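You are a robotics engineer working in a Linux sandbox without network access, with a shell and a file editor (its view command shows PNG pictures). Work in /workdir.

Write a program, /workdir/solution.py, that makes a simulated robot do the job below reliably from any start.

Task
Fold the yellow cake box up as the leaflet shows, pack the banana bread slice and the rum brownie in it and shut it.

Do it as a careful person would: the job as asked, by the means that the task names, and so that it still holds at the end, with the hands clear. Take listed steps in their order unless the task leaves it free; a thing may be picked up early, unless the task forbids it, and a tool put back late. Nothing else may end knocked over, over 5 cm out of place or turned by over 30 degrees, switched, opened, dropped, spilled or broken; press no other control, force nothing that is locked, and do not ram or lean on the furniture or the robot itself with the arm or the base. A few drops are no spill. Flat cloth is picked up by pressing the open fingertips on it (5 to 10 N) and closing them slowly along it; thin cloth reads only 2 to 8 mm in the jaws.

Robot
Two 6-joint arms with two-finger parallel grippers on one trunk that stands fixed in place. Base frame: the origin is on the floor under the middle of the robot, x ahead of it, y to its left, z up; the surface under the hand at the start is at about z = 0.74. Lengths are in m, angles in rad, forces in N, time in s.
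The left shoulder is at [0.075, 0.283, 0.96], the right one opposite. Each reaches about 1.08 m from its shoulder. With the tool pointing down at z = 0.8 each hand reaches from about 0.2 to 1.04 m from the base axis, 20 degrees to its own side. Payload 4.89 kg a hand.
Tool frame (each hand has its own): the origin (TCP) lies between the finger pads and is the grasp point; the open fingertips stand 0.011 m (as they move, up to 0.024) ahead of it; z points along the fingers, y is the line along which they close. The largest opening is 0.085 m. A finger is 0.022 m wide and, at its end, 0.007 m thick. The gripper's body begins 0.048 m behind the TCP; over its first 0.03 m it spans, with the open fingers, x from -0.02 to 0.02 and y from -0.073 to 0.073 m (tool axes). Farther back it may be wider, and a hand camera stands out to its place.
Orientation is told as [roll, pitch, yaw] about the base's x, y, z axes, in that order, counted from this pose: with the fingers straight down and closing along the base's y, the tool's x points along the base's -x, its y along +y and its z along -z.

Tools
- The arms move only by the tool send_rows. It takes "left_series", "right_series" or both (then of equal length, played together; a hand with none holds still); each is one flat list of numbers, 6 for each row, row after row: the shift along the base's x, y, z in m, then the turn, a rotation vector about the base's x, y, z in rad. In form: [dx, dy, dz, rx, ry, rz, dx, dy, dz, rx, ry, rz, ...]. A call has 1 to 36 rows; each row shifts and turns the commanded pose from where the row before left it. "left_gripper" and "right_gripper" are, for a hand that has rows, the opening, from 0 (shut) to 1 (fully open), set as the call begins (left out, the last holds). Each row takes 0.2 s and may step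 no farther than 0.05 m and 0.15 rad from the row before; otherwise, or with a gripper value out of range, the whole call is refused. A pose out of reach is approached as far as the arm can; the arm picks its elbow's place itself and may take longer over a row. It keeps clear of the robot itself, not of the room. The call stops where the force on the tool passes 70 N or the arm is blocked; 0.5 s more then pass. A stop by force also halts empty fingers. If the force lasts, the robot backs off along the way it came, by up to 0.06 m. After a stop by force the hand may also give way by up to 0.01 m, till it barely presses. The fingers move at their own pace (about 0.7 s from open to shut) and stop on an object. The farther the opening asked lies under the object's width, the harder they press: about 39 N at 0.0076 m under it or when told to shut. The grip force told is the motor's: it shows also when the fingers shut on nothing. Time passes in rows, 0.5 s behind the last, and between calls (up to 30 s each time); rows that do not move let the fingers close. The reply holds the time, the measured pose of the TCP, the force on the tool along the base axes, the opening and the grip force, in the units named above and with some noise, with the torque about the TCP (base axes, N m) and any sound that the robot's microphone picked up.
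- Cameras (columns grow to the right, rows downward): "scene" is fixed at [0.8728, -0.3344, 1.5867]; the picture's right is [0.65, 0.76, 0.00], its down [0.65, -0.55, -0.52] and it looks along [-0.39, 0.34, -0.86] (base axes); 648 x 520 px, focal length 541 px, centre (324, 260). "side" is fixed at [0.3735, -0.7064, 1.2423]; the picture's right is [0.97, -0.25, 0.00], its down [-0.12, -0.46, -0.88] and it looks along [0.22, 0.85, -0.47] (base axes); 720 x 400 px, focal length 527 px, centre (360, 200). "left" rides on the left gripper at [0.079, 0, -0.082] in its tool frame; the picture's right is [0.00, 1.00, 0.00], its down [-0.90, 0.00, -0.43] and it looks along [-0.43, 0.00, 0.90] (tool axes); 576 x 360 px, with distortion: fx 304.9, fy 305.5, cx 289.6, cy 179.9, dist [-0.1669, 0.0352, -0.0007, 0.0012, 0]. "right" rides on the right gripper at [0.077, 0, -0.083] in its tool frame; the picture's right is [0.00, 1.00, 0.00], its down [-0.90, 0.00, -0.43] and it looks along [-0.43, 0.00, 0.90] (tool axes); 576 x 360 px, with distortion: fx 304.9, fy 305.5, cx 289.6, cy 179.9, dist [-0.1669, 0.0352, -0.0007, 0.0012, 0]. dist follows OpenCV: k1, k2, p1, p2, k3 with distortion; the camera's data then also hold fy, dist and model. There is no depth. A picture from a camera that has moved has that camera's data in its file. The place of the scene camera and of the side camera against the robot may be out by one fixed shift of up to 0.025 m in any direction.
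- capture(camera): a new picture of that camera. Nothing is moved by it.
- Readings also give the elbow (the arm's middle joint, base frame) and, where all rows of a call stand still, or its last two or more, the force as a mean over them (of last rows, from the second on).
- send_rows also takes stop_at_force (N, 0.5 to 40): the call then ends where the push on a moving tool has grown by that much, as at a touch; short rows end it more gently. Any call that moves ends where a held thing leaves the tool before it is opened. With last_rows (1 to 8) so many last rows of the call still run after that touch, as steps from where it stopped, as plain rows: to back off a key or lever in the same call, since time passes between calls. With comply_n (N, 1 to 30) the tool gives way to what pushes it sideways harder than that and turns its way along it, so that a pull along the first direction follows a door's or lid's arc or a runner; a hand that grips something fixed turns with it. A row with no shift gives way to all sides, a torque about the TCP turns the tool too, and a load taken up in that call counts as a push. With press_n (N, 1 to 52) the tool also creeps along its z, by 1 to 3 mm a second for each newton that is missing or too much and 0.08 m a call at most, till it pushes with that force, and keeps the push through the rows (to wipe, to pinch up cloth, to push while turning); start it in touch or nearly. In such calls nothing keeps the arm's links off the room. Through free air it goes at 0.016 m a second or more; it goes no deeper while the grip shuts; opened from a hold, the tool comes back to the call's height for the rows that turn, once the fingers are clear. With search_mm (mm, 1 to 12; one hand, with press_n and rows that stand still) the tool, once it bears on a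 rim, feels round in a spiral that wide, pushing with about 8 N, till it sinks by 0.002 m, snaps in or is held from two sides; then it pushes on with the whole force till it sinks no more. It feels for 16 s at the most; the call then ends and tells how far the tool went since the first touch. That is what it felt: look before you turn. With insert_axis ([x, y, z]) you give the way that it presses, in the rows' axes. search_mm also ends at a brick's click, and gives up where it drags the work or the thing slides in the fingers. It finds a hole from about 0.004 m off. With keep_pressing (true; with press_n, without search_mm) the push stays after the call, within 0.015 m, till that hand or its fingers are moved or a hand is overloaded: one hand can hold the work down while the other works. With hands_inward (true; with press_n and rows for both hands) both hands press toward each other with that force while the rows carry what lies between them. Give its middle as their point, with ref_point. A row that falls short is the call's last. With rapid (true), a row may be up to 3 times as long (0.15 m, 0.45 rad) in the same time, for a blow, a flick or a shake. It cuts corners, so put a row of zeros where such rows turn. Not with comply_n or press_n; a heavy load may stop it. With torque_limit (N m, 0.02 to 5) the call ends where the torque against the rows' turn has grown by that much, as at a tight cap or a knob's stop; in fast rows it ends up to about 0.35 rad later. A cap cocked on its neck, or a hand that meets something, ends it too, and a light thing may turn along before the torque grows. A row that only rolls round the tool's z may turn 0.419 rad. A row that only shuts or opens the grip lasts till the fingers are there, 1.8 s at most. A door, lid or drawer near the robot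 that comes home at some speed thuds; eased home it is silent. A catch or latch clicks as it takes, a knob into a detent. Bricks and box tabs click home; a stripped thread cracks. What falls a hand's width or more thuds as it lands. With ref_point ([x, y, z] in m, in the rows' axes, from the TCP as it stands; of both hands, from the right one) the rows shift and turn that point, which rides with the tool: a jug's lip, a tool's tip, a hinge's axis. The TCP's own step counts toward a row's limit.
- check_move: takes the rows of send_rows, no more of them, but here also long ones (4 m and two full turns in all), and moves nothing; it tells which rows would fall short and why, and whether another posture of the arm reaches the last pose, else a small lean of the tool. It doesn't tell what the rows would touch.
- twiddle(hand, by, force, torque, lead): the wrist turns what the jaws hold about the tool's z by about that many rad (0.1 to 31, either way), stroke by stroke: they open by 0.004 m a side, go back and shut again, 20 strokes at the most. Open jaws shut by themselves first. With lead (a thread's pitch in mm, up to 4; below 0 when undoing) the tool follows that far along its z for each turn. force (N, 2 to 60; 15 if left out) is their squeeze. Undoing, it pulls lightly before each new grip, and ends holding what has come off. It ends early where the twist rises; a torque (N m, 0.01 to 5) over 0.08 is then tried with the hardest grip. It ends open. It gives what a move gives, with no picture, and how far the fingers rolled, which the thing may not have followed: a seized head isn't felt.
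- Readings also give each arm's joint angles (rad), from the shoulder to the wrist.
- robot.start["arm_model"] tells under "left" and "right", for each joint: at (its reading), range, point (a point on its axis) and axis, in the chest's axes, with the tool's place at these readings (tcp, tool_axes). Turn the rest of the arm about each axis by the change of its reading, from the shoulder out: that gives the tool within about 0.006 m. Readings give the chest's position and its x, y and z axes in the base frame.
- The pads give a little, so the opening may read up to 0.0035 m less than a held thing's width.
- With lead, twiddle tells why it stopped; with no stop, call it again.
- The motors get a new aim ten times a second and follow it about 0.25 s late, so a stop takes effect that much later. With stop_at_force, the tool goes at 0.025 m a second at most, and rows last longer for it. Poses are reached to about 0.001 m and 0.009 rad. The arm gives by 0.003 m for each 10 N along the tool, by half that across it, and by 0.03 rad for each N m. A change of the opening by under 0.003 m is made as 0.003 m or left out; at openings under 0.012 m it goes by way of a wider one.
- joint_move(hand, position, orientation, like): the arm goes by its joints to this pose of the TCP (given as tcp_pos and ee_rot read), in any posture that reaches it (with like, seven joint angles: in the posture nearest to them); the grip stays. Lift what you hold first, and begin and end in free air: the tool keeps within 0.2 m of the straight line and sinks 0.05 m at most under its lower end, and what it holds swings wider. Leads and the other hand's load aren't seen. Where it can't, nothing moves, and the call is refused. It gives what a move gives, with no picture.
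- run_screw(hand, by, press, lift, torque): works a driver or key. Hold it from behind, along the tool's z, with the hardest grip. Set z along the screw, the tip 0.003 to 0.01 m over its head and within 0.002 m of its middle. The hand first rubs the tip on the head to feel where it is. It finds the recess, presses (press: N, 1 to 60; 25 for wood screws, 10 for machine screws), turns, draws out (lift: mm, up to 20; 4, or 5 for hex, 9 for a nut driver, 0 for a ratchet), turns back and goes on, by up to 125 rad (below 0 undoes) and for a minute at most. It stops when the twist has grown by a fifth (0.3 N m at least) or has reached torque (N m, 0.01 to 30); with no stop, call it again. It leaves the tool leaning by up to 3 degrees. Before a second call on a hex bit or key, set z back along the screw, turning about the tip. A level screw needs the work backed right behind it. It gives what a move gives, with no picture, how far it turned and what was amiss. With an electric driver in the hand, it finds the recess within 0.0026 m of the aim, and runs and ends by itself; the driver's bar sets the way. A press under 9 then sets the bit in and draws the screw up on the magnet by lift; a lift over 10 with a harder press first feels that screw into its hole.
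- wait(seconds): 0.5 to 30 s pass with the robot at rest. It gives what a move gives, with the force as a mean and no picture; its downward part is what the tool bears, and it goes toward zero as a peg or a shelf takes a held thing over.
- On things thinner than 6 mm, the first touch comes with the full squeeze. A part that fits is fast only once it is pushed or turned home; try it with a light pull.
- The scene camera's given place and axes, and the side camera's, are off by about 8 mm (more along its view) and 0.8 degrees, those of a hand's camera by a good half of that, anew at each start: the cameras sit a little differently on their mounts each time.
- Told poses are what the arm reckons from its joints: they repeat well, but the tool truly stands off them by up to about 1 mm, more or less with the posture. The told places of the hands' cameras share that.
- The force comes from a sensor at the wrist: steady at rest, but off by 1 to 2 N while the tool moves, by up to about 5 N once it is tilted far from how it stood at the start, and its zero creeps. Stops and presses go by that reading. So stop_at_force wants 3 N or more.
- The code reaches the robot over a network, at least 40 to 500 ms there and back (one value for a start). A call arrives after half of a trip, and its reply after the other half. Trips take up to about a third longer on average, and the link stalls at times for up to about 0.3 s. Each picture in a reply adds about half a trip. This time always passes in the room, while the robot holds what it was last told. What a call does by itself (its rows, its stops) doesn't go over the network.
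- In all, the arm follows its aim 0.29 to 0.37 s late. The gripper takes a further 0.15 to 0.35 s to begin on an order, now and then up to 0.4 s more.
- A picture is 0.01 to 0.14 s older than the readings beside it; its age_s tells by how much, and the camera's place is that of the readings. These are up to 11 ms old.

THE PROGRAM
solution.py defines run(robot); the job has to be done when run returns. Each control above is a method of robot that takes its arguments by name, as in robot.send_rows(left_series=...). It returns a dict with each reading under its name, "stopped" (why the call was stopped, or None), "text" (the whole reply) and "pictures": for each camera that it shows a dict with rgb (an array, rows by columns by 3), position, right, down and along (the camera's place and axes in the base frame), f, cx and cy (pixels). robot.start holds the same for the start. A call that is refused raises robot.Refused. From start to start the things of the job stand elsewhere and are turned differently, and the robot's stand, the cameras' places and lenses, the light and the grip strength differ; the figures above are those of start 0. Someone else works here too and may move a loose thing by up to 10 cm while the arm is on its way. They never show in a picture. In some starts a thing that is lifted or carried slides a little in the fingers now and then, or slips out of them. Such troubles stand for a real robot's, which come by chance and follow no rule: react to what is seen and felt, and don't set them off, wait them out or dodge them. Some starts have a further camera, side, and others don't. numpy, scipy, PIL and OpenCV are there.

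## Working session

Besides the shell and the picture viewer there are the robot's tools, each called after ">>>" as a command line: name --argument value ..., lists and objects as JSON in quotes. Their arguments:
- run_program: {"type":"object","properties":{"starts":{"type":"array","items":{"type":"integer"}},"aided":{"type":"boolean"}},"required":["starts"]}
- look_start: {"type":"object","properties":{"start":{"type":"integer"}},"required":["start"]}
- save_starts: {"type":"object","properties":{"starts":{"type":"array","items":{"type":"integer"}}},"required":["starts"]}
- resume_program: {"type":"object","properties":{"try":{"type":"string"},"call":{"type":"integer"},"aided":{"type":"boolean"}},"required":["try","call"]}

Start 0 reads:
clock: 0.0
left_tcp_pos: [0.7002, 0.3563, 1.0512]
left_ee_rot: [0.0, 0.0, 0.0]
left_ft_force: [0.0, 0.0, 0.0]
left_wrist_torque: [0.0, 0.0, 0.0]
left_opening: 0.0851
left_grip_force: 0.0
left_joint angles: [-0.112, 0.342, 0.0, 1.4, 1.744, 1.571, -0.112]
left_elbow: [0.203, 0.429, 1.3599]
right_tcp_pos: [0.5056, -0.2419, 1.0693]
right_ee_rot: [0.0, 0.0, 0.0]
right_ft_force: [0.0, 0.0, 0.0]
right_wrist_torque: [0.0, 0.0, 0.0]
right_opening: 0.0851
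right_grip_force: 0.0
right_joint angles: [0.098, -0.058, 0.0, 1.815, 1.758, 1.571, 0.098]
right_elbow: [0.035, -0.4151, 1.384]
chest position: [0.0, 0.0001, 0.9599]
chest axes: [[1.0, 0.0, 0.0], [0.0, 1.0, 0.0], [0.0, 0.0, 1.0]]
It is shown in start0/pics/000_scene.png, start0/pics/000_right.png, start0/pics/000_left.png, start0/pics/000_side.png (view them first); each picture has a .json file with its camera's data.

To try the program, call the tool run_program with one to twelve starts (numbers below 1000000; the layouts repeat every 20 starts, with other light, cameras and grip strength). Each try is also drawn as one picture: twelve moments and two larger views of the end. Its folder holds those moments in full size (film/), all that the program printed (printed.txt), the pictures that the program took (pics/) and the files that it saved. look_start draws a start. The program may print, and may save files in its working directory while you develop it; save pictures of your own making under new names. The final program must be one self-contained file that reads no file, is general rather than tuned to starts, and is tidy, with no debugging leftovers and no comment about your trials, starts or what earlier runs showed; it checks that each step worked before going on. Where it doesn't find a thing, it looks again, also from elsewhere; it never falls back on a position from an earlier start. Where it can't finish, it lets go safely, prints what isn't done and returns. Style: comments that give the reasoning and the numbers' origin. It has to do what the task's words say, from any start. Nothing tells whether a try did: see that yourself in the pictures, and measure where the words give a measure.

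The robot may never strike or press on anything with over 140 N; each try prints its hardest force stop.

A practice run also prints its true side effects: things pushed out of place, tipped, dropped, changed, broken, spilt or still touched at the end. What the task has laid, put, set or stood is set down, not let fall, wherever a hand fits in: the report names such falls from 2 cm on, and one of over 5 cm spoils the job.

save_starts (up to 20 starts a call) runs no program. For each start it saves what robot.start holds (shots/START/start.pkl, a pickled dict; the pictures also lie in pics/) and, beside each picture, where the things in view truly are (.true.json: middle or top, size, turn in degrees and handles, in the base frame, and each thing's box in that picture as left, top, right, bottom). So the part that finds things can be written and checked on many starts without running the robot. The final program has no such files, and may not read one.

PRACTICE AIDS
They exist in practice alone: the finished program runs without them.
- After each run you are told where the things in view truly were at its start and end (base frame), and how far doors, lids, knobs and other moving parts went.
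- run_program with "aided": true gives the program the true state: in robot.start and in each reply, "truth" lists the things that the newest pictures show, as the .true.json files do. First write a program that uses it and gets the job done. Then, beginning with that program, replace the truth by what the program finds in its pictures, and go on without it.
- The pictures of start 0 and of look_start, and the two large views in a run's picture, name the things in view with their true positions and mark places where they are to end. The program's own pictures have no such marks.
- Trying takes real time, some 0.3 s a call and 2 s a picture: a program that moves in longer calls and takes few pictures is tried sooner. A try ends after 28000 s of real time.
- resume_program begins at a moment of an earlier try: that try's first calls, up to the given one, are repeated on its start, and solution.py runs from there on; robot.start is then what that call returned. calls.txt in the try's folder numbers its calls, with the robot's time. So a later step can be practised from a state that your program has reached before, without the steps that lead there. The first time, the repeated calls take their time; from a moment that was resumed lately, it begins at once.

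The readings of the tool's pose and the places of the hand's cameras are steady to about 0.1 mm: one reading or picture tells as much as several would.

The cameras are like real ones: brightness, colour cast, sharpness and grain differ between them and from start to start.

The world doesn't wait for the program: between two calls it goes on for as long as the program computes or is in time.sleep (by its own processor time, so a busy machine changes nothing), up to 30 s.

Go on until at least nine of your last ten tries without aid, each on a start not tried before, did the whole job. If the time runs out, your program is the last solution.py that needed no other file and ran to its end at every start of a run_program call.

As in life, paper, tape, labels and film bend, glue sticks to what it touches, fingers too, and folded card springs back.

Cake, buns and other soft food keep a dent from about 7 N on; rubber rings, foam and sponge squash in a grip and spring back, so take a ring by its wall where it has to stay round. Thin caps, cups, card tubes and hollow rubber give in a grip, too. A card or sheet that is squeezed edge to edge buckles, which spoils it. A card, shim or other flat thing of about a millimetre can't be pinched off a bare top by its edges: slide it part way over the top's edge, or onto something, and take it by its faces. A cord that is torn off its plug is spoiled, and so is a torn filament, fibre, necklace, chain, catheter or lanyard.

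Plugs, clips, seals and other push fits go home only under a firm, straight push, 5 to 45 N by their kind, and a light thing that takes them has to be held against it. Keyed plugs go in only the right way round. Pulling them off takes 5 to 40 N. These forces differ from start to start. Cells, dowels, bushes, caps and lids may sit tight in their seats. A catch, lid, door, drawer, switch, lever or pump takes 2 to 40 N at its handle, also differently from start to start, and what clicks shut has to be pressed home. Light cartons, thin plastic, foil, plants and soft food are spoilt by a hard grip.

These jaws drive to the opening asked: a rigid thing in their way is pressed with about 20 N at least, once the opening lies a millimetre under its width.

```bash
cd /workdir; ls -laR . | head -50; nproc; free -g; python3 -V; pip list 2>/dev/null | head -80
```

```text
.:
total 16
drwxr-xr-x  4 agent agent 4096 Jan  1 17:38 .
drwxr-xr-x 22 root  root  4096 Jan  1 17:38 ..
drwxr-xr-x  2 agent agent 4096 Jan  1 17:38 pics
drwxr-xr-x  3 agent agent 4096 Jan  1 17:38 start0

./pics:
total 8
drwxr-xr-x 2 agent agent 4096 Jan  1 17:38 .
drwxr-xr-x 4 agent agent 4096 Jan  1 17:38 ..

./start0:
total 12
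drwxr-xr-x 3 agent agent 4096 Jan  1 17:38 .
drwxr-xr-x 4 agent agent 4096 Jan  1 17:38 ..
drwxr-xr-x 2 agent agent 4096 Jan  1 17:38 pics

./start0/pics:
total 1500
drwxr-xr-x 2 agent agent   4096 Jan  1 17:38 .
drwxr-xr-x 3 agent agent   4096 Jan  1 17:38 ..
-rw-r--r-- 1 agent agent    273 Jan  1  1970 000_left.json
-rw-r--r-- 1 agent agent 230079 Jan  1  1970 000_left.png
-rw-r--r-- 1 agent agent    271 Jan  1  1970 000_right.json
-rw-r--r-- 1 agent agent 280840 Jan  1  1970 000_right.png
-rw-r--r-- 1 agent agent    197 Jan  1  1970 000_scene.json
-rw-r--r-- 1 agent agent 556044 Jan  1  1970 000_scene.png
-rw-r--r-- 1 agent agent    198 Jan  1  1970 000_side.json
-rw-r--r-- 1 agent agent 437666 Jan  1  1970 000_side.png
2
               total        used        free      shared  buff/cache   available
Mem:               3           0           3           0           0           3
Swap:              0           0           0
Python 3.13.15
```

View /workdir/start0/pics/000_scene.png

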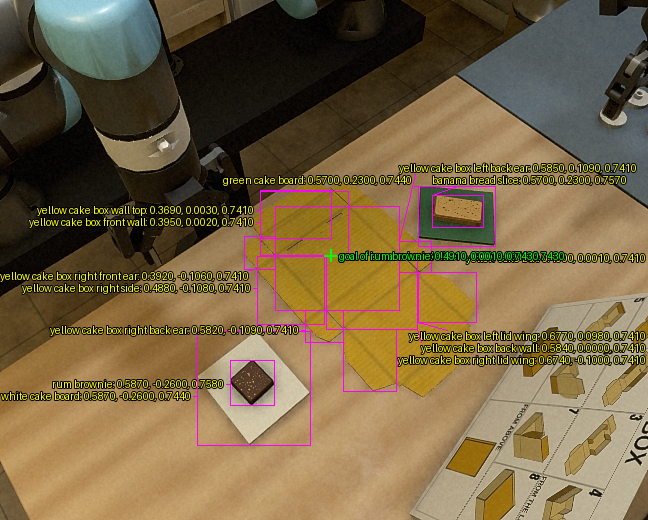

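View /workdir/start0/pics/000_right.png

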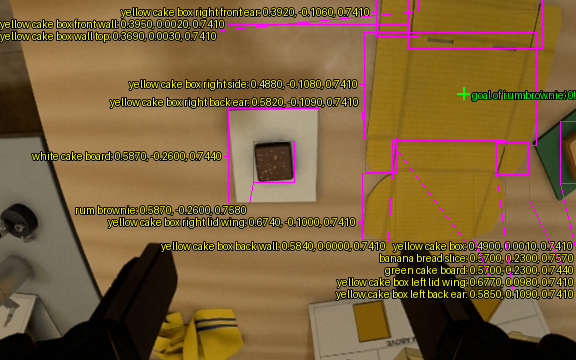

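View /workdir/start0/pics/000_left.png

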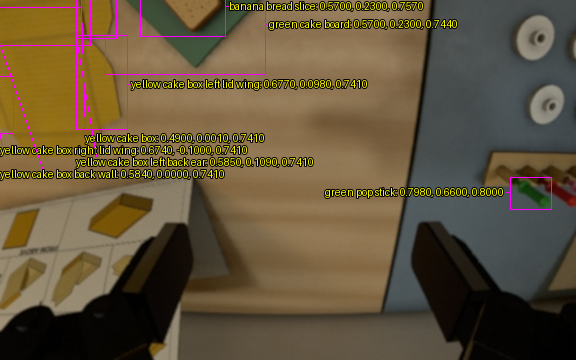

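View /workdir/start0/pics/000_side.png

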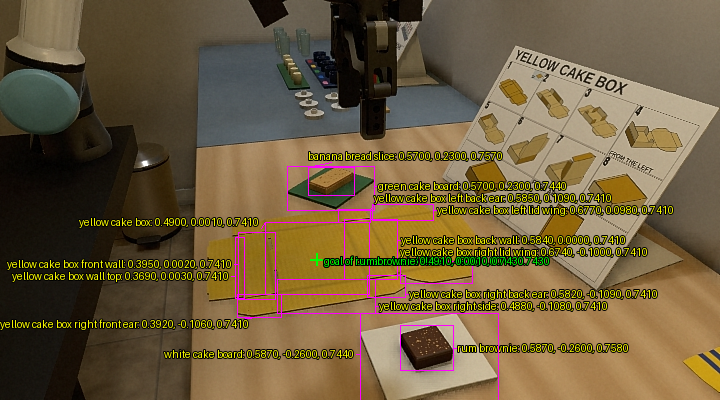

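>>> save_starts --starts '[0,1,2,3,4,5,6,7,8,9,10,11,12,13,14,15,16,17,18,19]'

```text
shots/0: start.pkl, pics/000_scene.true.json, pics/000_right.true.json, pics/000_left.true.json, pics/000_side.true.json
shots/1: start.pkl, pics/000_scene.true.json, pics/000_right.true.json, pics/000_left.true.json, pics/000_side.true.json
shots/2: start.pkl, pics/000_scene.true.json, pics/000_right.true.json, pics/000_left.true.json, pics/000_side.true.json
shots/3: start.pkl, pics/000_scene.true.json, pics/000_right.true.json, pics/000_left.true.json, pics/000_side.true.json
shots/4: start.pkl, pics/000_scene.true.json, pics/000_right.true.json, pics/000_left.true.json, pics/000_side.true.json
shots/5: start.pkl, pics/000_scene.true.json, pics/000_right.true.json, pics/000_left.true.json, pics/000_side.true.json
shots/6: start.pkl, pics/000_scene.true.json, pics/000_right.true.json, pics/000_left.true.json, pics/000_side.true.json
shots/7: start.pkl, pics/000_scene.true.json, pics/000_right.true.json, pics/000_left.true.json, pics/000_side.true.json
shots/8: start.pkl, pics/000_scene.true.json, pics/000_right.true.json, pics/000_left.true.json, pics/000_side.true.json
shots/9: start.pkl, pics/000_scene.true.json, pics/000_right.true.json, pics/000_left.true.json, pics/000_side.true.json
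shots/10: start.pkl, pics/000_scene.true.json, pics/000_right.true.json, pics/000_left.true.json, pics/000_side.true.json
shots/11: start.pkl, pics/000_scene.true.json, pics/000_right.true.json, pics/000_left.true.json, pics/000_side.true.json
shots/12: start.pkl, pics/000_scene.true.json, pics/000_right.true.json, pics/000_left.true.json, pics/000_side.true.json
shots/13: start.pkl, pics/000_scene.true.json, pics/000_right.true.json, pics/000_left.true.json, pics/000_side.true.json
shots/14: start.pkl, pics/000_scene.true.json, pics/000_right.true.json, pics/000_left.true.json, pics/000_side.true.json
shots/15: start.pkl, pics/000_scene.true.json, pics/000_right.true.json, pics/000_left.true.json, pics/000_side.true.json
shots/16: start.pkl, pics/000_scene.true.json, pics/000_right.true.json, pics/000_left.true.json, pics/000_side.true.json
shots/17: start.pkl, pics/000_scene.true.json, pics/000_right.true.json, pics/000_left.true.json, pics/000_side.true.json
shots/18: start.pkl, pics/000_scene.true.json, pics/000_right.true.json, pics/000_left.true.json, pics/000_side.true.json
shots/19: start.pkl, pics/000_scene.true.json, pics/000_right.true.json, pics/000_left.true.json, pics/000_side.true.json
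```

```bash
cd /workdir; cat start0/pics/*.json; python3 -c "
import numpy, scipy, cv2, PIL; print(numpy.__version__, scipy.__version__, cv2.__version__, PIL.__version__)
import importlib
for m in ['matplotlib','mujoco','skimage','numba']:
    print(m, importlib.util.find_spec(m))
"
```

```text
{"position": [0.621, 0.3576, 1.1331], "right": [0.0004, 1.0, 0.0007], "down": [0.9027, -0.0007, 0.4301], "along": [0.4301, 0.0005, -0.9027], "f": 304.9, "cx": 289.6, "cy": 179.9, "fy": 305.5, "dist": [-0.1669, 0.0352, -0.0007, 0.0012, 0], "model": "radial", "age_s": 0.037}{"position": [0.4284, -0.2408, 1.153], "right": [0.0, 1.0, 0.0013], "down": [0.9031, -0.0006, 0.4294], "along": [0.4294, 0.0012, -0.9031], "f": 304.9, "cx": 289.6, "cy": 179.9, "fy": 305.5, "dist": [-0.1669, 0.0352, -0.0007, 0.0012, 0], "model": "radial", "age_s": 0.041}{"position": [0.8728, -0.3344, 1.5867], "right": [0.648, 0.7616, 0.0], "down": [0.6516, -0.5544, -0.5177], "along": [-0.3943, 0.3355, -0.8556], "f": 541.2, "cx": 324.0, "cy": 260.0, "age_s": 0.056}{"position": [0.3735, -0.7064, 1.2423], "right": [0.9679, -0.2513, 0.0], "down": [-0.1185, -0.4562, -0.882], "along": [0.2217, 0.8537, -0.4713], "f": 527.2, "cx": 360.0, "cy": 200.0, "age_s": 0.071}2.3.5 1.16.1 4.12.0 12.3.0
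matplotlib None
skimage None
numba None
```

```bash
cd /workdir; ls -R shots/0; python3 -c "
import json
for c in ['scene','right','left','side']:
    d=json.load(open(f'shots/0/pics/000_{c}.true.json'))
    print(c)
    for t in (d if isinstance(d,list) else d.items()): print('  ',t)
import pickle
s=pickle.load(open('shots/0/start.pkl','rb'))
for k,v in s.items():
    if k!='pictures': print(k, v)
print({k:{a:(b if a!='rgb' else b.shape) for a,b in v.items()} for k,v in s['pictures'].items()})
"
```

```text
shots/0:
pics
start.pkl

shots/0/pics:
000_left.json
000_left.png
000_left.true.json
000_right.json
000_right.png
000_right.true.json
000_scene.json
000_scene.png
000_scene.true.json
000_side.json
000_side.png
000_side.true.json
scene
   ('time_s', 0.0)
   ('things', [{'name': 'yellow cake box', 'centre': [0.49, 0.001, 0.741], 'size': [0.173, 0.143, 0.003], 'yaw': -91.0, 'tilt': 0, 'foot_top_z': [0.74, 0.743], 'box': [275, 206, 399, 310]}, {'name': 'banana bread slice', 'centre': [0.57, 0.23, 0.757], 'size': [0.09, 0.05, 0.018], 'yaw': 39.0, 'tilt': 0, 'foot_top_z': [0.748, 0.766], 'box': [432, 195, 483, 227]}, {'name': 'yellow cake box inside', 'top': [0.491, 0.001, 0.743], 'size': [0.146, 0.106], 'yaw': -91.0}, {'name': 'rum brownie', 'centre': [0.587, -0.26, 0.758], 'size': [0.052, 0.05, 0.02], 'yaw': -175.0, 'tilt': 0, 'foot_top_z': [0.748, 0.768], 'box': [230, 360, 274, 405]}, {'name': 'white cake board', 'centre': [0.587, -0.26, 0.744], 'size': [0.14, 0.12, 0.008], 'yaw': -179.0, 'tilt': 0, 'foot_top_z': [0.74, 0.748], 'box': [197, 331, 310, 445]}, {'name': 'yellow cake box right side', 'centre': [0.488, -0.108, 0.741], 'moves': 'turns', 'axis': [-1.0, 0.01, 0.0], 'pivot': [0.489, -0.085, 0.741], 'now': 0.0, 'shut_open': [90.0, 0.0], 'box': [257, 256, 324, 324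]}, {'name': 'green cake board', 'centre': [0.57, 0.23, 0.744], 'size': [0.14, 0.12, 0.008], 'yaw': 43.0, 'tilt': 0, 'foot_top_z': [0.74, 0.748], 'box': [418, 186, 495, 246]}, {'name': 'yellow cake box right back ear', 'centre': [0.582, -0.109, 0.741], 'handles': [[0.601, -0.105, 0.741]], 'moves': 'turns', 'axis': [-0.01, -1.0, 0.0], 'pivot': [0.556, -0.109, 0.741], 'now': 0.0, 'shut_open': [90.0, 0.0], 'box': [305, 310, 343, 342]}, {'name': 'yellow cake box right front ear', 'centre': [0.392, -0.106, 0.741], 'handles': [[0.369, -0.102, 0.741]], 'moves': 'turns', 'axis': [0.01, 1.0, 0.0], 'pivot': [0.42, -0.108, 0.741], 'now': -0.0, 'shut_open': [90.0, 0.0], 'box': [244, 236, 275, 269]}, {'name': 'yellow cake box right lid wing', 'centre': [0.674, -0.1, 0.741], 'handles': [[0.685, -0.112, 0.741]], 'moves': 'turns', 'axis': [-1.0, 0.01, 0.0], 'pivot': [0.672, -0.083, 0.741], 'now': 0.0, 'shut_open': [90.0, 0.0], 'box': [343, 329, 396, 391]}, {'name': 'green pop stick', 'centre': [0.798, 0.66, 0.8], 'size': [0.019, 0.019, 0.101], 'yaw': -90.0, 'tilt': 0, 'foot_top_z': [0.75, 0.851]}, {'name': 'yellow cake box left lid wing', 'centre': [0.677, 0.098, 0.741], 'handles': [[0.687, 0.11, 0.741]], 'moves': 'turns', 'axis': [1.0, -0.01, 0.0], 'pivot': [0.674, 0.081, 0.741], 'now': 0.0, 'shut_open': [90.0, 0.0], 'box': [418, 272, 476, 322]}, {'name': 'yellow cake box left back ear', 'centre': [0.585, 0.109, 0.741], 'handles': [[0.603, 0.1, 0.741]], 'moves': 'turns', 'axis': [-0.01, -1.0, 0.0], 'pivot': [0.559, 0.11, 0.741], 'now': 0.0, 'shut_open': [90.0, 0.0], 'box': [399, 241, 431, 272]}, {'name': 'yellow cake box back wall', 'centre': [0.584, 0.0, 0.741], 'moves': 'turns', 'axis': [-0.01, -1.0, 0.0], 'pivot': [0.561, 0.001, 0.741], 'now': -0.0, 'shut_open': [90.0, 0.0], 'box':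 [326, 255, 417, 329]}, {'name': 'yellow cake box front wall', 'centre': [0.395, 0.002, 0.741], 'moves': 'turns', 'axis': [0.01, 1.0, 0.0], 'pivot': [0.418, 0.002, 0.741], 'now': -0.0, 'shut_open': [90.0, 0.0], 'box': [260, 191, 348, 255]}, {'name': 'yellow cake box wall top', 'centre': [0.369, 0.003, 0.741], 'moves': 'turns', 'axis': [0.01, 1.0, 0.0], 'pivot': [0.373, 0.003, 0.741], 'now': -0.0, 'shut_open': [90.0, 0.0], 'box': [260, 190, 331, 238]}])
right
   ('time_s', 0.0)
   ('things', [{'name': 'yellow cake box', 'centre': [0.49, 0.001, 0.741], 'size': [0.173, 0.143, 0.003], 'yaw': -91.0, 'tilt': 0, 'foot_top_z': [0.74, 0.743], 'box': [393, 32, 536, 145]}, {'name': 'banana bread slice', 'centre': [0.57, 0.23, 0.757], 'size': [0.09, 0.05, 0.018], 'yaw': 39.0, 'tilt': 0, 'foot_top_z': [0.748, 0.766], 'box': [560, 121, 594, 183]}, {'name': 'yellow cake box inside', 'top': [0.491, 0.001, 0.743], 'size': [0.146, 0.106], 'yaw': -91.0}, {'name': 'rum brownie', 'centre': [0.587, -0.26, 0.758], 'size': [0.052, 0.05, 0.02], 'yaw': -175.0, 'tilt': 0, 'foot_top_z': [0.748, 0.768], 'box': [253, 141, 294, 182]}, {'name': 'white cake board', 'centre': [0.587, -0.26, 0.744], 'size': [0.14, 0.12, 0.008], 'yaw': -179.0, 'tilt': 0, 'foot_top_z': [0.74, 0.748], 'box': [228, 108, 319, 203]}, {'name': 'yellow cake box right side', 'centre': [0.488, -0.108, 0.741], 'moves': 'turns', 'axis': [-1.0, 0.01, 0.0], 'pivot': [0.489, -0.085, 0.741], 'now': 0.0, 'shut_open': [90.0, 0.0], 'box': [364, 32, 417, 139]}, {'name': 'green cake board', 'centre': [0.57, 0.23, 0.744], 'size': [0.14, 0.12, 0.008], 'yaw': 43.0, 'tilt': 0, 'foot_top_z': [0.74, 0.748], 'box': [529, 91, 594, 201]}, {'name': 'yellow cake box right back ear', 'centre': [0.582, -0.109, 0.741], 'handles': [[0.601, -0.105, 0.741]],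 'moves': 'turns', 'axis': [-0.01, -1.0, 0.0], 'pivot': [0.556, -0.109, 0.741], 'now': 0.0, 'shut_open': [90.0, 0.0], 'box': [365, 137, 396, 172]}, {'name': 'yellow cake box right front ear', 'centre': [0.392, -0.106, 0.741], 'handles': [[0.369, -0.102, 0.741]], 'moves': 'turns', 'axis': [0.01, 1.0, 0.0], 'pivot': [0.42, -0.108, 0.741], 'now': -0.0, 'shut_open': [90.0, 0.0], 'box': [376, -17, 419, 36]}, {'name': 'yellow cake box right lid wing', 'centre': [0.674, -0.1, 0.741], 'handles': [[0.685, -0.112, 0.741]], 'moves': 'turns', 'axis': [-1.0, 0.01, 0.0], 'pivot': [0.672, -0.083, 0.741], 'now': 0.0, 'shut_open': [90.0, 0.0], 'box': [362, 173, 395, 239]}, {'name': 'green pop stick', 'centre': [0.798, 0.66, 0.8], 'size': [0.019, 0.019, 0.101], 'yaw': -90.0, 'tilt': 0, 'foot_top_z': [0.75, 0.851]}, {'name': 'yellow cake box left lid wing', 'centre': [0.677, 0.098, 0.741], 'handles': [[0.687, 0.11, 0.741]], 'moves': 'turns', 'axis': [1.0, -0.01, 0.0], 'pivot': [0.674, 0.081, 0.741], 'now': 0.0, 'shut_open': [90.0, 0.0], 'box': [473, 175, 505, 237]}, {'name': 'yellow cake box left back ear', 'centre': [0.585, 0.109, 0.741], 'handles': [[0.603, 0.1, 0.741]], 'moves': 'turns', 'axis': [-0.01, -1.0, 0.0], 'pivot': [0.559, 0.11, 0.741], 'now': 0.0, 'shut_open': [90.0, 0.0], 'box': [496, 142, 528, 174]}, {'name': 'yellow cake box back wall', 'centre': [0.584, 0.0, 0.741], 'moves': 'turns', 'axis': [-0.01, -1.0, 0.0], 'pivot': [0.561, 0.001, 0.741], 'now': -0.0, 'shut_open': [90.0, 0.0], 'box': [392, 140, 505, 171]}, {'name': 'yellow cake box front wall', 'centre': [0.395, 0.002, 0.741], 'moves': 'turns', 'axis': [0.01, 1.0, 0.0], 'pivot': [0.418, 0.002, 0.741], 'now': -0.0, 'shut_open': [90.0, 0.0], 'box': [408, -6, 542, 48]}, {'name': 'yellow cake box wall top', 'centre': [0.369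, 0.003, 0.741], 'moves': 'turns', 'axis': [0.01, 1.0, 0.0], 'pivot': [0.373, 0.003, 0.741], 'now': -0.0, 'shut_open': [90.0, 0.0], 'box': [418, -10, 537, 11]}])
left
   ('time_s', 0.0)
   ('things', [{'name': 'yellow cake box', 'centre': [0.49, 0.001, 0.741], 'size': [0.173, 0.143, 0.003], 'yaw': -91.0, 'tilt': 0, 'foot_top_z': [0.74, 0.743], 'box': [-3, -12, 81, 7]}, {'name': 'banana bread slice', 'centre': [0.57, 0.23, 0.757], 'size': [0.09, 0.05, 0.018], 'yaw': 39.0, 'tilt': 0, 'foot_top_z': [0.748, 0.766], 'box': [140, -27, 225, 36]}, {'name': 'yellow cake box inside', 'top': [0.491, 0.001, 0.743], 'size': [0.146, 0.106], 'yaw': -91.0}, {'name': 'rum brownie', 'centre': [0.587, -0.26, 0.758], 'size': [0.052, 0.05, 0.02], 'yaw': -175.0, 'tilt': 0, 'foot_top_z': [0.748, 0.768]}, {'name': 'white cake board', 'centre': [0.587, -0.26, 0.744], 'size': [0.14, 0.12, 0.008], 'yaw': -179.0, 'tilt': 0, 'foot_top_z': [0.74, 0.748]}, {'name': 'yellow cake box right side', 'centre': [0.488, -0.108, 0.741], 'moves': 'turns', 'axis': [-1.0, 0.01, 0.0], 'pivot': [0.489, -0.085, 0.741], 'now': 0.0, 'shut_open': [90.0, 0.0]}, {'name': 'green cake board', 'centre': [0.57, 0.23, 0.744], 'size': [0.14, 0.12, 0.008], 'yaw': 43.0, 'tilt': 0, 'foot_top_z': [0.74, 0.748], 'box': [105, -28, 265, 74]}, {'name': 'yellow cake box right back ear', 'centre': [0.582, -0.109, 0.741], 'handles': [[0.601, -0.105, 0.741]], 'moves': 'turns', 'axis': [-0.01, -1.0, 0.0], 'pivot': [0.556, -0.109, 0.741], 'now': 0.0, 'shut_open': [90.0, 0.0]}, {'name': 'yellow cake box right front ear', 'centre': [0.392, -0.106, 0.741], 'handles': [[0.369, -0.102, 0.741]], 'moves': 'turns', 'axis': [0.01, 1.0, 0.0], 'pivot': [0.42, -0.108, 0.741], 'now': -0.0, 'shut_open': [90.0, 0.0]}, {'name': 'yellow cake box right lid wing',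 'centre': [0.674, -0.1, 0.741], 'handles': [[0.685, -0.112, 0.741]], 'moves': 'turns', 'axis': [-1.0, 0.01, 0.0], 'pivot': [0.672, -0.083, 0.741], 'now': 0.0, 'shut_open': [90.0, 0.0], 'box': [-11, 76, 13, 133]}, {'name': 'green pop stick', 'centre': [0.798, 0.66, 0.8], 'size': [0.019, 0.019, 0.101], 'yaw': -90.0, 'tilt': 0, 'foot_top_z': [0.75, 0.851], 'box': [510, 177, 551, 209]}, {'name': 'yellow cake box left lid wing', 'centre': [0.677, 0.098, 0.741], 'handles': [[0.687, 0.11, 0.741]], 'moves': 'turns', 'axis': [1.0, -0.01, 0.0], 'pivot': [0.674, 0.081, 0.741], 'now': 0.0, 'shut_open': [90.0, 0.0], 'box': [76, 35, 127, 129]}, {'name': 'yellow cake box left back ear', 'centre': [0.585, 0.109, 0.741], 'handles': [[0.603, 0.1, 0.741]], 'moves': 'turns', 'axis': [-0.01, -1.0, 0.0], 'pivot': [0.559, 0.11, 0.741], 'now': 0.0, 'shut_open': [90.0, 0.0], 'box': [76, -11, 116, 38]}, {'name': 'yellow cake box back wall', 'centre': [0.584, 0.0, 0.741], 'moves': 'turns', 'axis': [-0.01, -1.0, 0.0], 'pivot': [0.561, 0.001, 0.741], 'now': -0.0, 'shut_open': [90.0, 0.0], 'box': [-6, -5, 90, 45]}, {'name': 'yellow cake box front wall', 'centre': [0.395, 0.002, 0.741], 'moves': 'turns', 'axis': [0.01, 1.0, 0.0], 'pivot': [0.418, 0.002, 0.741], 'now': -0.0, 'shut_open': [90.0, 0.0]}, {'name': 'yellow cake box wall top', 'centre': [0.369, 0.003, 0.741], 'moves': 'turns', 'axis': [0.01, 1.0, 0.0], 'pivot': [0.373, 0.003, 0.741], 'now': -0.0, 'shut_open': [90.0, 0.0]}])
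side
   ('time_s', 0.0)
   ('things', [{'name': 'yellow cake box', 'centre': [0.49, 0.001, 0.741], 'size': [0.173, 0.143, 0.003], 'yaw': -91.0, 'tilt': 0, 'foot_top_z': [0.74, 0.743], 'box': [265, 222, 369, 294]}, {'name': 'banana bread slice', 'centre': [0.57, 0.23, 0.757], 'size': [0.09, 0.05, 0.018], 'yaw': 39.0, 'tilt': 0, 'foot_top_z': [0.748, 0.766], 'box': [308, 167, 354, 195]}, {'name': 'yellow cake box inside', 'top': [0.491, 0.001, 0.743], 'size': [0.146, 0.106], 'yaw': -91.0}, {'name': 'rum brownie', 'centre': [0.587, -0.26, 0.758], 'size': [0.052, 0.05, 0.02], 'yaw': -175.0, 'tilt': 0, 'foot_top_z': [0.748, 0.768], 'box': [400, 325, 453, 370]}, {'name': 'white cake board', 'centre': [0.587, -0.26, 0.744], 'size': [0.14, 0.12, 0.008], 'yaw': -179.0, 'tilt': 0, 'foot_top_z': [0.74, 0.748], 'box': [360, 313, 498, 400]}, {'name': 'yellow cake box right side', 'centre': [0.488, -0.108, 0.741], 'moves': 'turns', 'axis': [-1.0, 0.01, 0.0], 'pivot': [0.489, -0.085, 0.741], 'now': 0.0, 'shut_open': [90.0, 0.0], 'box': [277, 279, 375, 313]}, {'name': 'green cake board', 'centre': [0.57, 0.23, 0.744], 'size': [0.14, 0.12, 0.008], 'yaw': 43.0, 'tilt': 0, 'foot_top_z': [0.74, 0.748], 'box': [287, 166, 374, 210]}, {'name': 'yellow cake box right back ear', 'centre': [0.582, -0.109, 0.741], 'handles': [[0.601, -0.105, 0.741]], 'moves': 'turns', 'axis': [-0.01, -1.0, 0.0], 'pivot': [0.556, -0.109, 0.741], 'now': 0.0, 'shut_open': [90.0, 0.0], 'box': [367, 275, 405, 297]}, {'name': 'yellow cake box right front ear', 'centre': [0.392, -0.106, 0.741], 'handles': [[0.369, -0.102, 0.741]], 'moves': 'turns', 'axis': [0.01, 1.0, 0.0], 'pivot': [0.42, -0.108, 0.741], 'now': -0.0, 'shut_open': [90.0, 0.0], 'box': [237, 294, 281, 317]}, {'name': 'yellow cake box right lid wing', 'centre':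 [0.674, -0.1, 0.741], 'handles': [[0.685, -0.112, 0.741]], 'moves': 'turns', 'axis': [-1.0, 0.01, 0.0], 'pivot': [0.672, -0.083, 0.741], 'now': 0.0, 'shut_open': [90.0, 0.0], 'box': [400, 261, 472, 283]}, {'name': 'green pop stick', 'centre': [0.798, 0.66, 0.8], 'size': [0.019, 0.019, 0.101], 'yaw': -90.0, 'tilt': 0, 'foot_top_z': [0.75, 0.851]}, {'name': 'yellow cake box left lid wing', 'centre': [0.677, 0.098, 0.741], 'handles': [[0.687, 0.11, 0.741]], 'moves': 'turns', 'axis': [1.0, -0.01, 0.0], 'pivot': [0.674, 0.081, 0.741], 'now': 0.0, 'shut_open': [90.0, 0.0], 'box': [372, 204, 433, 220]}, {'name': 'yellow cake box left back ear', 'centre': [0.585, 0.109, 0.741], 'handles': [[0.603, 0.1, 0.741]], 'moves': 'turns', 'axis': [-0.01, -1.0, 0.0], 'pivot': [0.559, 0.11, 0.741], 'now': 0.0, 'shut_open': [90.0, 0.0], 'box': [338, 209, 370, 222]}, {'name': 'yellow cake box back wall', 'centre': [0.584, 0.0, 0.741], 'moves': 'turns', 'axis': [-0.01, -1.0, 0.0], 'pivot': [0.561, 0.001, 0.741], 'now': -0.0, 'shut_open': [90.0, 0.0], 'box': [344, 219, 397, 279]}, {'name': 'yellow cake box front wall', 'centre': [0.395, 0.002, 0.741], 'moves': 'turns', 'axis': [0.01, 1.0, 0.0], 'pivot': [0.418, 0.002, 0.741], 'now': -0.0, 'shut_open': [90.0, 0.0], 'box': [238, 232, 275, 299]}, {'name': 'yellow cake box wall top', 'centre': [0.369, 0.003, 0.741], 'moves': 'turns', 'axis': [0.01, 1.0, 0.0], 'pivot': [0.373, 0.003, 0.741], 'now': -0.0, 'shut_open': [90.0, 0.0], 'box': [235, 237, 244, 298]}])
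stopped None
text clock: 0.0
left_tcp_pos: [0.7002, 0.3563, 1.0512]
left_ee_rot: [0.0, 0.0, 0.0]
left_ft_force: [0.0, 0.0, 0.0]
left_wrist_torque: [0.0, 0.0, 0.0]
left_opening: 0.0851
left_grip_force: 0.0
left_joint angles: [-0.112, 0.342, 0.0, 1.4, 1.744, 1.571, -0.112]
left_elbow: [0.203, 0.429, 1.3599]
right_tcp_pos: [0.5056, -0.2419, 1.0693]
right_ee_rot: [0.0, 0.0, 0.0]
right_ft_force: [0.0, 0.0, 0.0]
right_wrist_torque: [0.0, 0.0, 0.0]
right_opening: 0.0851
right_grip_force: 0.0
right_joint angles: [0.098, -0.058, 0.0, 1.815, 1.758, 1.571, 0.098]
right_elbow: [0.035, -0.4151, 1.384]
chest position: [0.0, 0.0001, 0.9599]
chest axes: [[1.0, 0.0, 0.0], [0.0, 1.0, 0.0], [0.0, 0.0, 1.0]]
clock 0.0
left_tcp_pos [0.7002, 0.3563, 1.0512]
left_ee_rot [0.0, 0.0, 0.0]
left_ft_force [0.0, 0.0, 0.0]
left_wrist_torque [0.0, 0.0, 0.0]
left_opening 0.0851
left_grip_force 0.0
left_joint angles [-0.112, 0.342, 0.0, 1.4, 1.744, 1.571, -0.112]
left_elbow [0.203, 0.429, 1.3599]
right_tcp_pos [0.5056, -0.2419, 1.0693]
right_ee_rot [0.0, 0.0, 0.0]
right_ft_force [0.0, 0.0, 0.0]
right_wrist_torque [0.0, 0.0, 0.0]
right_opening 0.0851
right_grip_force 0.0
right_joint angles [0.098, -0.058, 0.0, 1.815, 1.758, 1.571, 0.098]
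right_elbow [0.035, -0.4151, 1.384]
chest position [0.0, 0.0001, 0.9599]
chest axes [[1.0, 0.0, 0.0], [0.0, 1.0, 0.0], [0.0, 0.0, 1.0]]
arm_model {'left': {'at': [-0.11083, 0.34261, 0.0, 1.40045, 1.74376, 1.57027, -0.111], 'range': [[-2.96706, 2.96706], [-1.65806, 1.95477], [0.0, 0.0], [0.03491, 2.86234], [-1.15192, 4.76475], [-2.96706, 2.96706], [-3.05433, 3.05433]], 'point': [[0.06, 0.42, 0.0], [0.0753, 0.2828, 0.0], [0.0753, 0.2828, 0.0], [0.2027, 0.4288, 0.4003], [0.5865, 0.4716, 0.3331], [0.6006, 0.3454, 0.3331], [0.7, 0.3564, 0.2331]], 'axis': [[0.0, 0.0, -1.0], [-0.1107, 0.9939, 0.0], [0.0, 0.0, 0.0], [-0.1107, 0.9939, 0.0], [0.1107, -0.9939, 0.0], [0.9939, 0.1107, 0.0005], [-0.0006, 0.0005, 1.0]], 'slides': [False, False, False, False, False, False, False], 'tcp': [0.7001, 0.3563, 0.0911], 'tool_axes': [[-1.0, 0.0, -0.0006], [0.0, 1.0, -0.0005], [0.0006, -0.0005, -1.0]]}, 'right': {'at': [0.09756, -0.05742, 0.0, 1.81514, 1.75772, 1.57097, 0.09704], 'range': [[-2.96706, 2.96706], [-1.65806, 1.95477], [0.0, 0.0], [0.03491, 2.86234], [-1.15192, 4.76475], [-2.96706, 2.96706], [-3.05433, 3.05433]], 'point': [[0.06, -0.42, 0.0], [0.0466, -0.2827, 0.0], [0.0466, -0.2827, 0.0], [0.0351, -0.4154, 0.4243], [0.4184, -0.3779, 0.3514], [0.406, -0.2515, 0.3514], [0.5055, -0.2418, 0.2514]], 'axis': [[0.0, 0.0, 1.0], [-0.0974, 0.9952, 0.0], [0.0, 0.0, 0.0], [-0.0974, 0.9952, 0.0], [0.0974, -0.9952, 0.0], [-0.9952, -0.0974, 0.0001], [-0.0001, -0.0002, -1.0]], 'slides': [False, False, False, False, False, False, False], 'tcp': [0.5055, -0.2418, 0.1094], 'tool_axes': [[-1.0, -0.0006, 0.0001], [-0.0006, 1.0, -0.0002], [-0.0001, -0.0002, -1.0]]}}
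{'scene': {'position': array([ 0.8728, -0.3344,  1.5867]), 'right': array([0.648 , 0.7616, 0.    ]), 'down': array([ 0.6516, -0.5544, -0.5177]), 'along': array([-0.3943,  0.3355, -0.8556]), 'f': 541.2, 'cx': 324.0, 'cy': 260.0, 'age_s': 0.056, 'rgb': (520, 648, 3)}, 'right': {'position': array([ 0.4284, -0.2408,  1.153 ]), 'right': array([0.    , 1.    , 0.0013]), 'down': array([ 9.031e-01, -6.000e-04,  4.294e-01]), 'along': array([ 0.4294,  0.0012, -0.9031]), 'f': 304.9, 'cx': 289.6, 'cy': 179.9, 'fy': 305.5, 'dist': array([-0.1669,  0.0352, -0.0007,  0.0012,  0.    ]), 'model': 'radial', 'age_s': 0.041, 'rgb': (360, 576, 3)}, 'left': {'position': array([0.621 , 0.3576, 1.1331]), 'right': array([4.e-04, 1.e+00, 7.e-04]), 'down': array([ 9.027e-01, -7.000e-04,  4.301e-01]), 'along': array([ 4.301e-01,  5.000e-04, -9.027e-01]), 'f': 304.9, 'cx': 289.6, 'cy': 179.9, 'fy': 305.5, 'dist': array([-0.1669,  0.0352, -0.0007,  0.0012,  0.    ]), 'model': 'radial', 'age_s': 0.037, 'rgb': (360, 576, 3)}, 'side': {'position': array([ 0.3735, -0.7064,  1.2423]), 'right': array([ 0.9679, -0.2513,  0.    ]), 'down': array([-0.1185, -0.4562, -0.882 ]), 'along': array([ 0.2217,  0.8537, -0.4713]), 'f': 527.2, 'cx': 360.0, 'cy': 200.0, 'age_s': 0.071, 'rgb': (400, 720, 3)}}
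```

```bash
cd /workdir; mkdir -p v; python3 -c "
from PIL import Image
import os
ims=[Image.open(f'shots/{i}/pics/000_scene.png') for i in range(20)]
print([im.size for im in ims])
print([os.path.exists(f'shots/{i}/pics/000_side.png') for i in range(20)])
for k in range(0,20,6):
    W=Image.new('RGB',(648*3,520*2))
    for j,im in enumerate(ims[k:k+6]):
        W.paste(im.resize((648,520)),((j%3)*648,(j//3)*520))
    W.save(f'v/scenes{k}.png')
im=Image.open('shots/0/pics/000_side.png').crop((440,30,720,300)).resize((1120,1080),Image.LANCZOS); im.save('v/leaf0.png')
"
```

```text
[(648, 520), (648, 520), (648, 520), (648, 520), (648, 520), (648, 520), (648, 520), (648, 520), (648, 520), (648, 520), (648, 520), (648, 520), (648, 520), (648, 520), (648, 520), (648, 520), (648, 520), (648, 520), (648, 520), (648, 520)]
[True, True, True, True, True, True, True, True, True, True, True, True, True, True, True, True, True, True, True, True]
```

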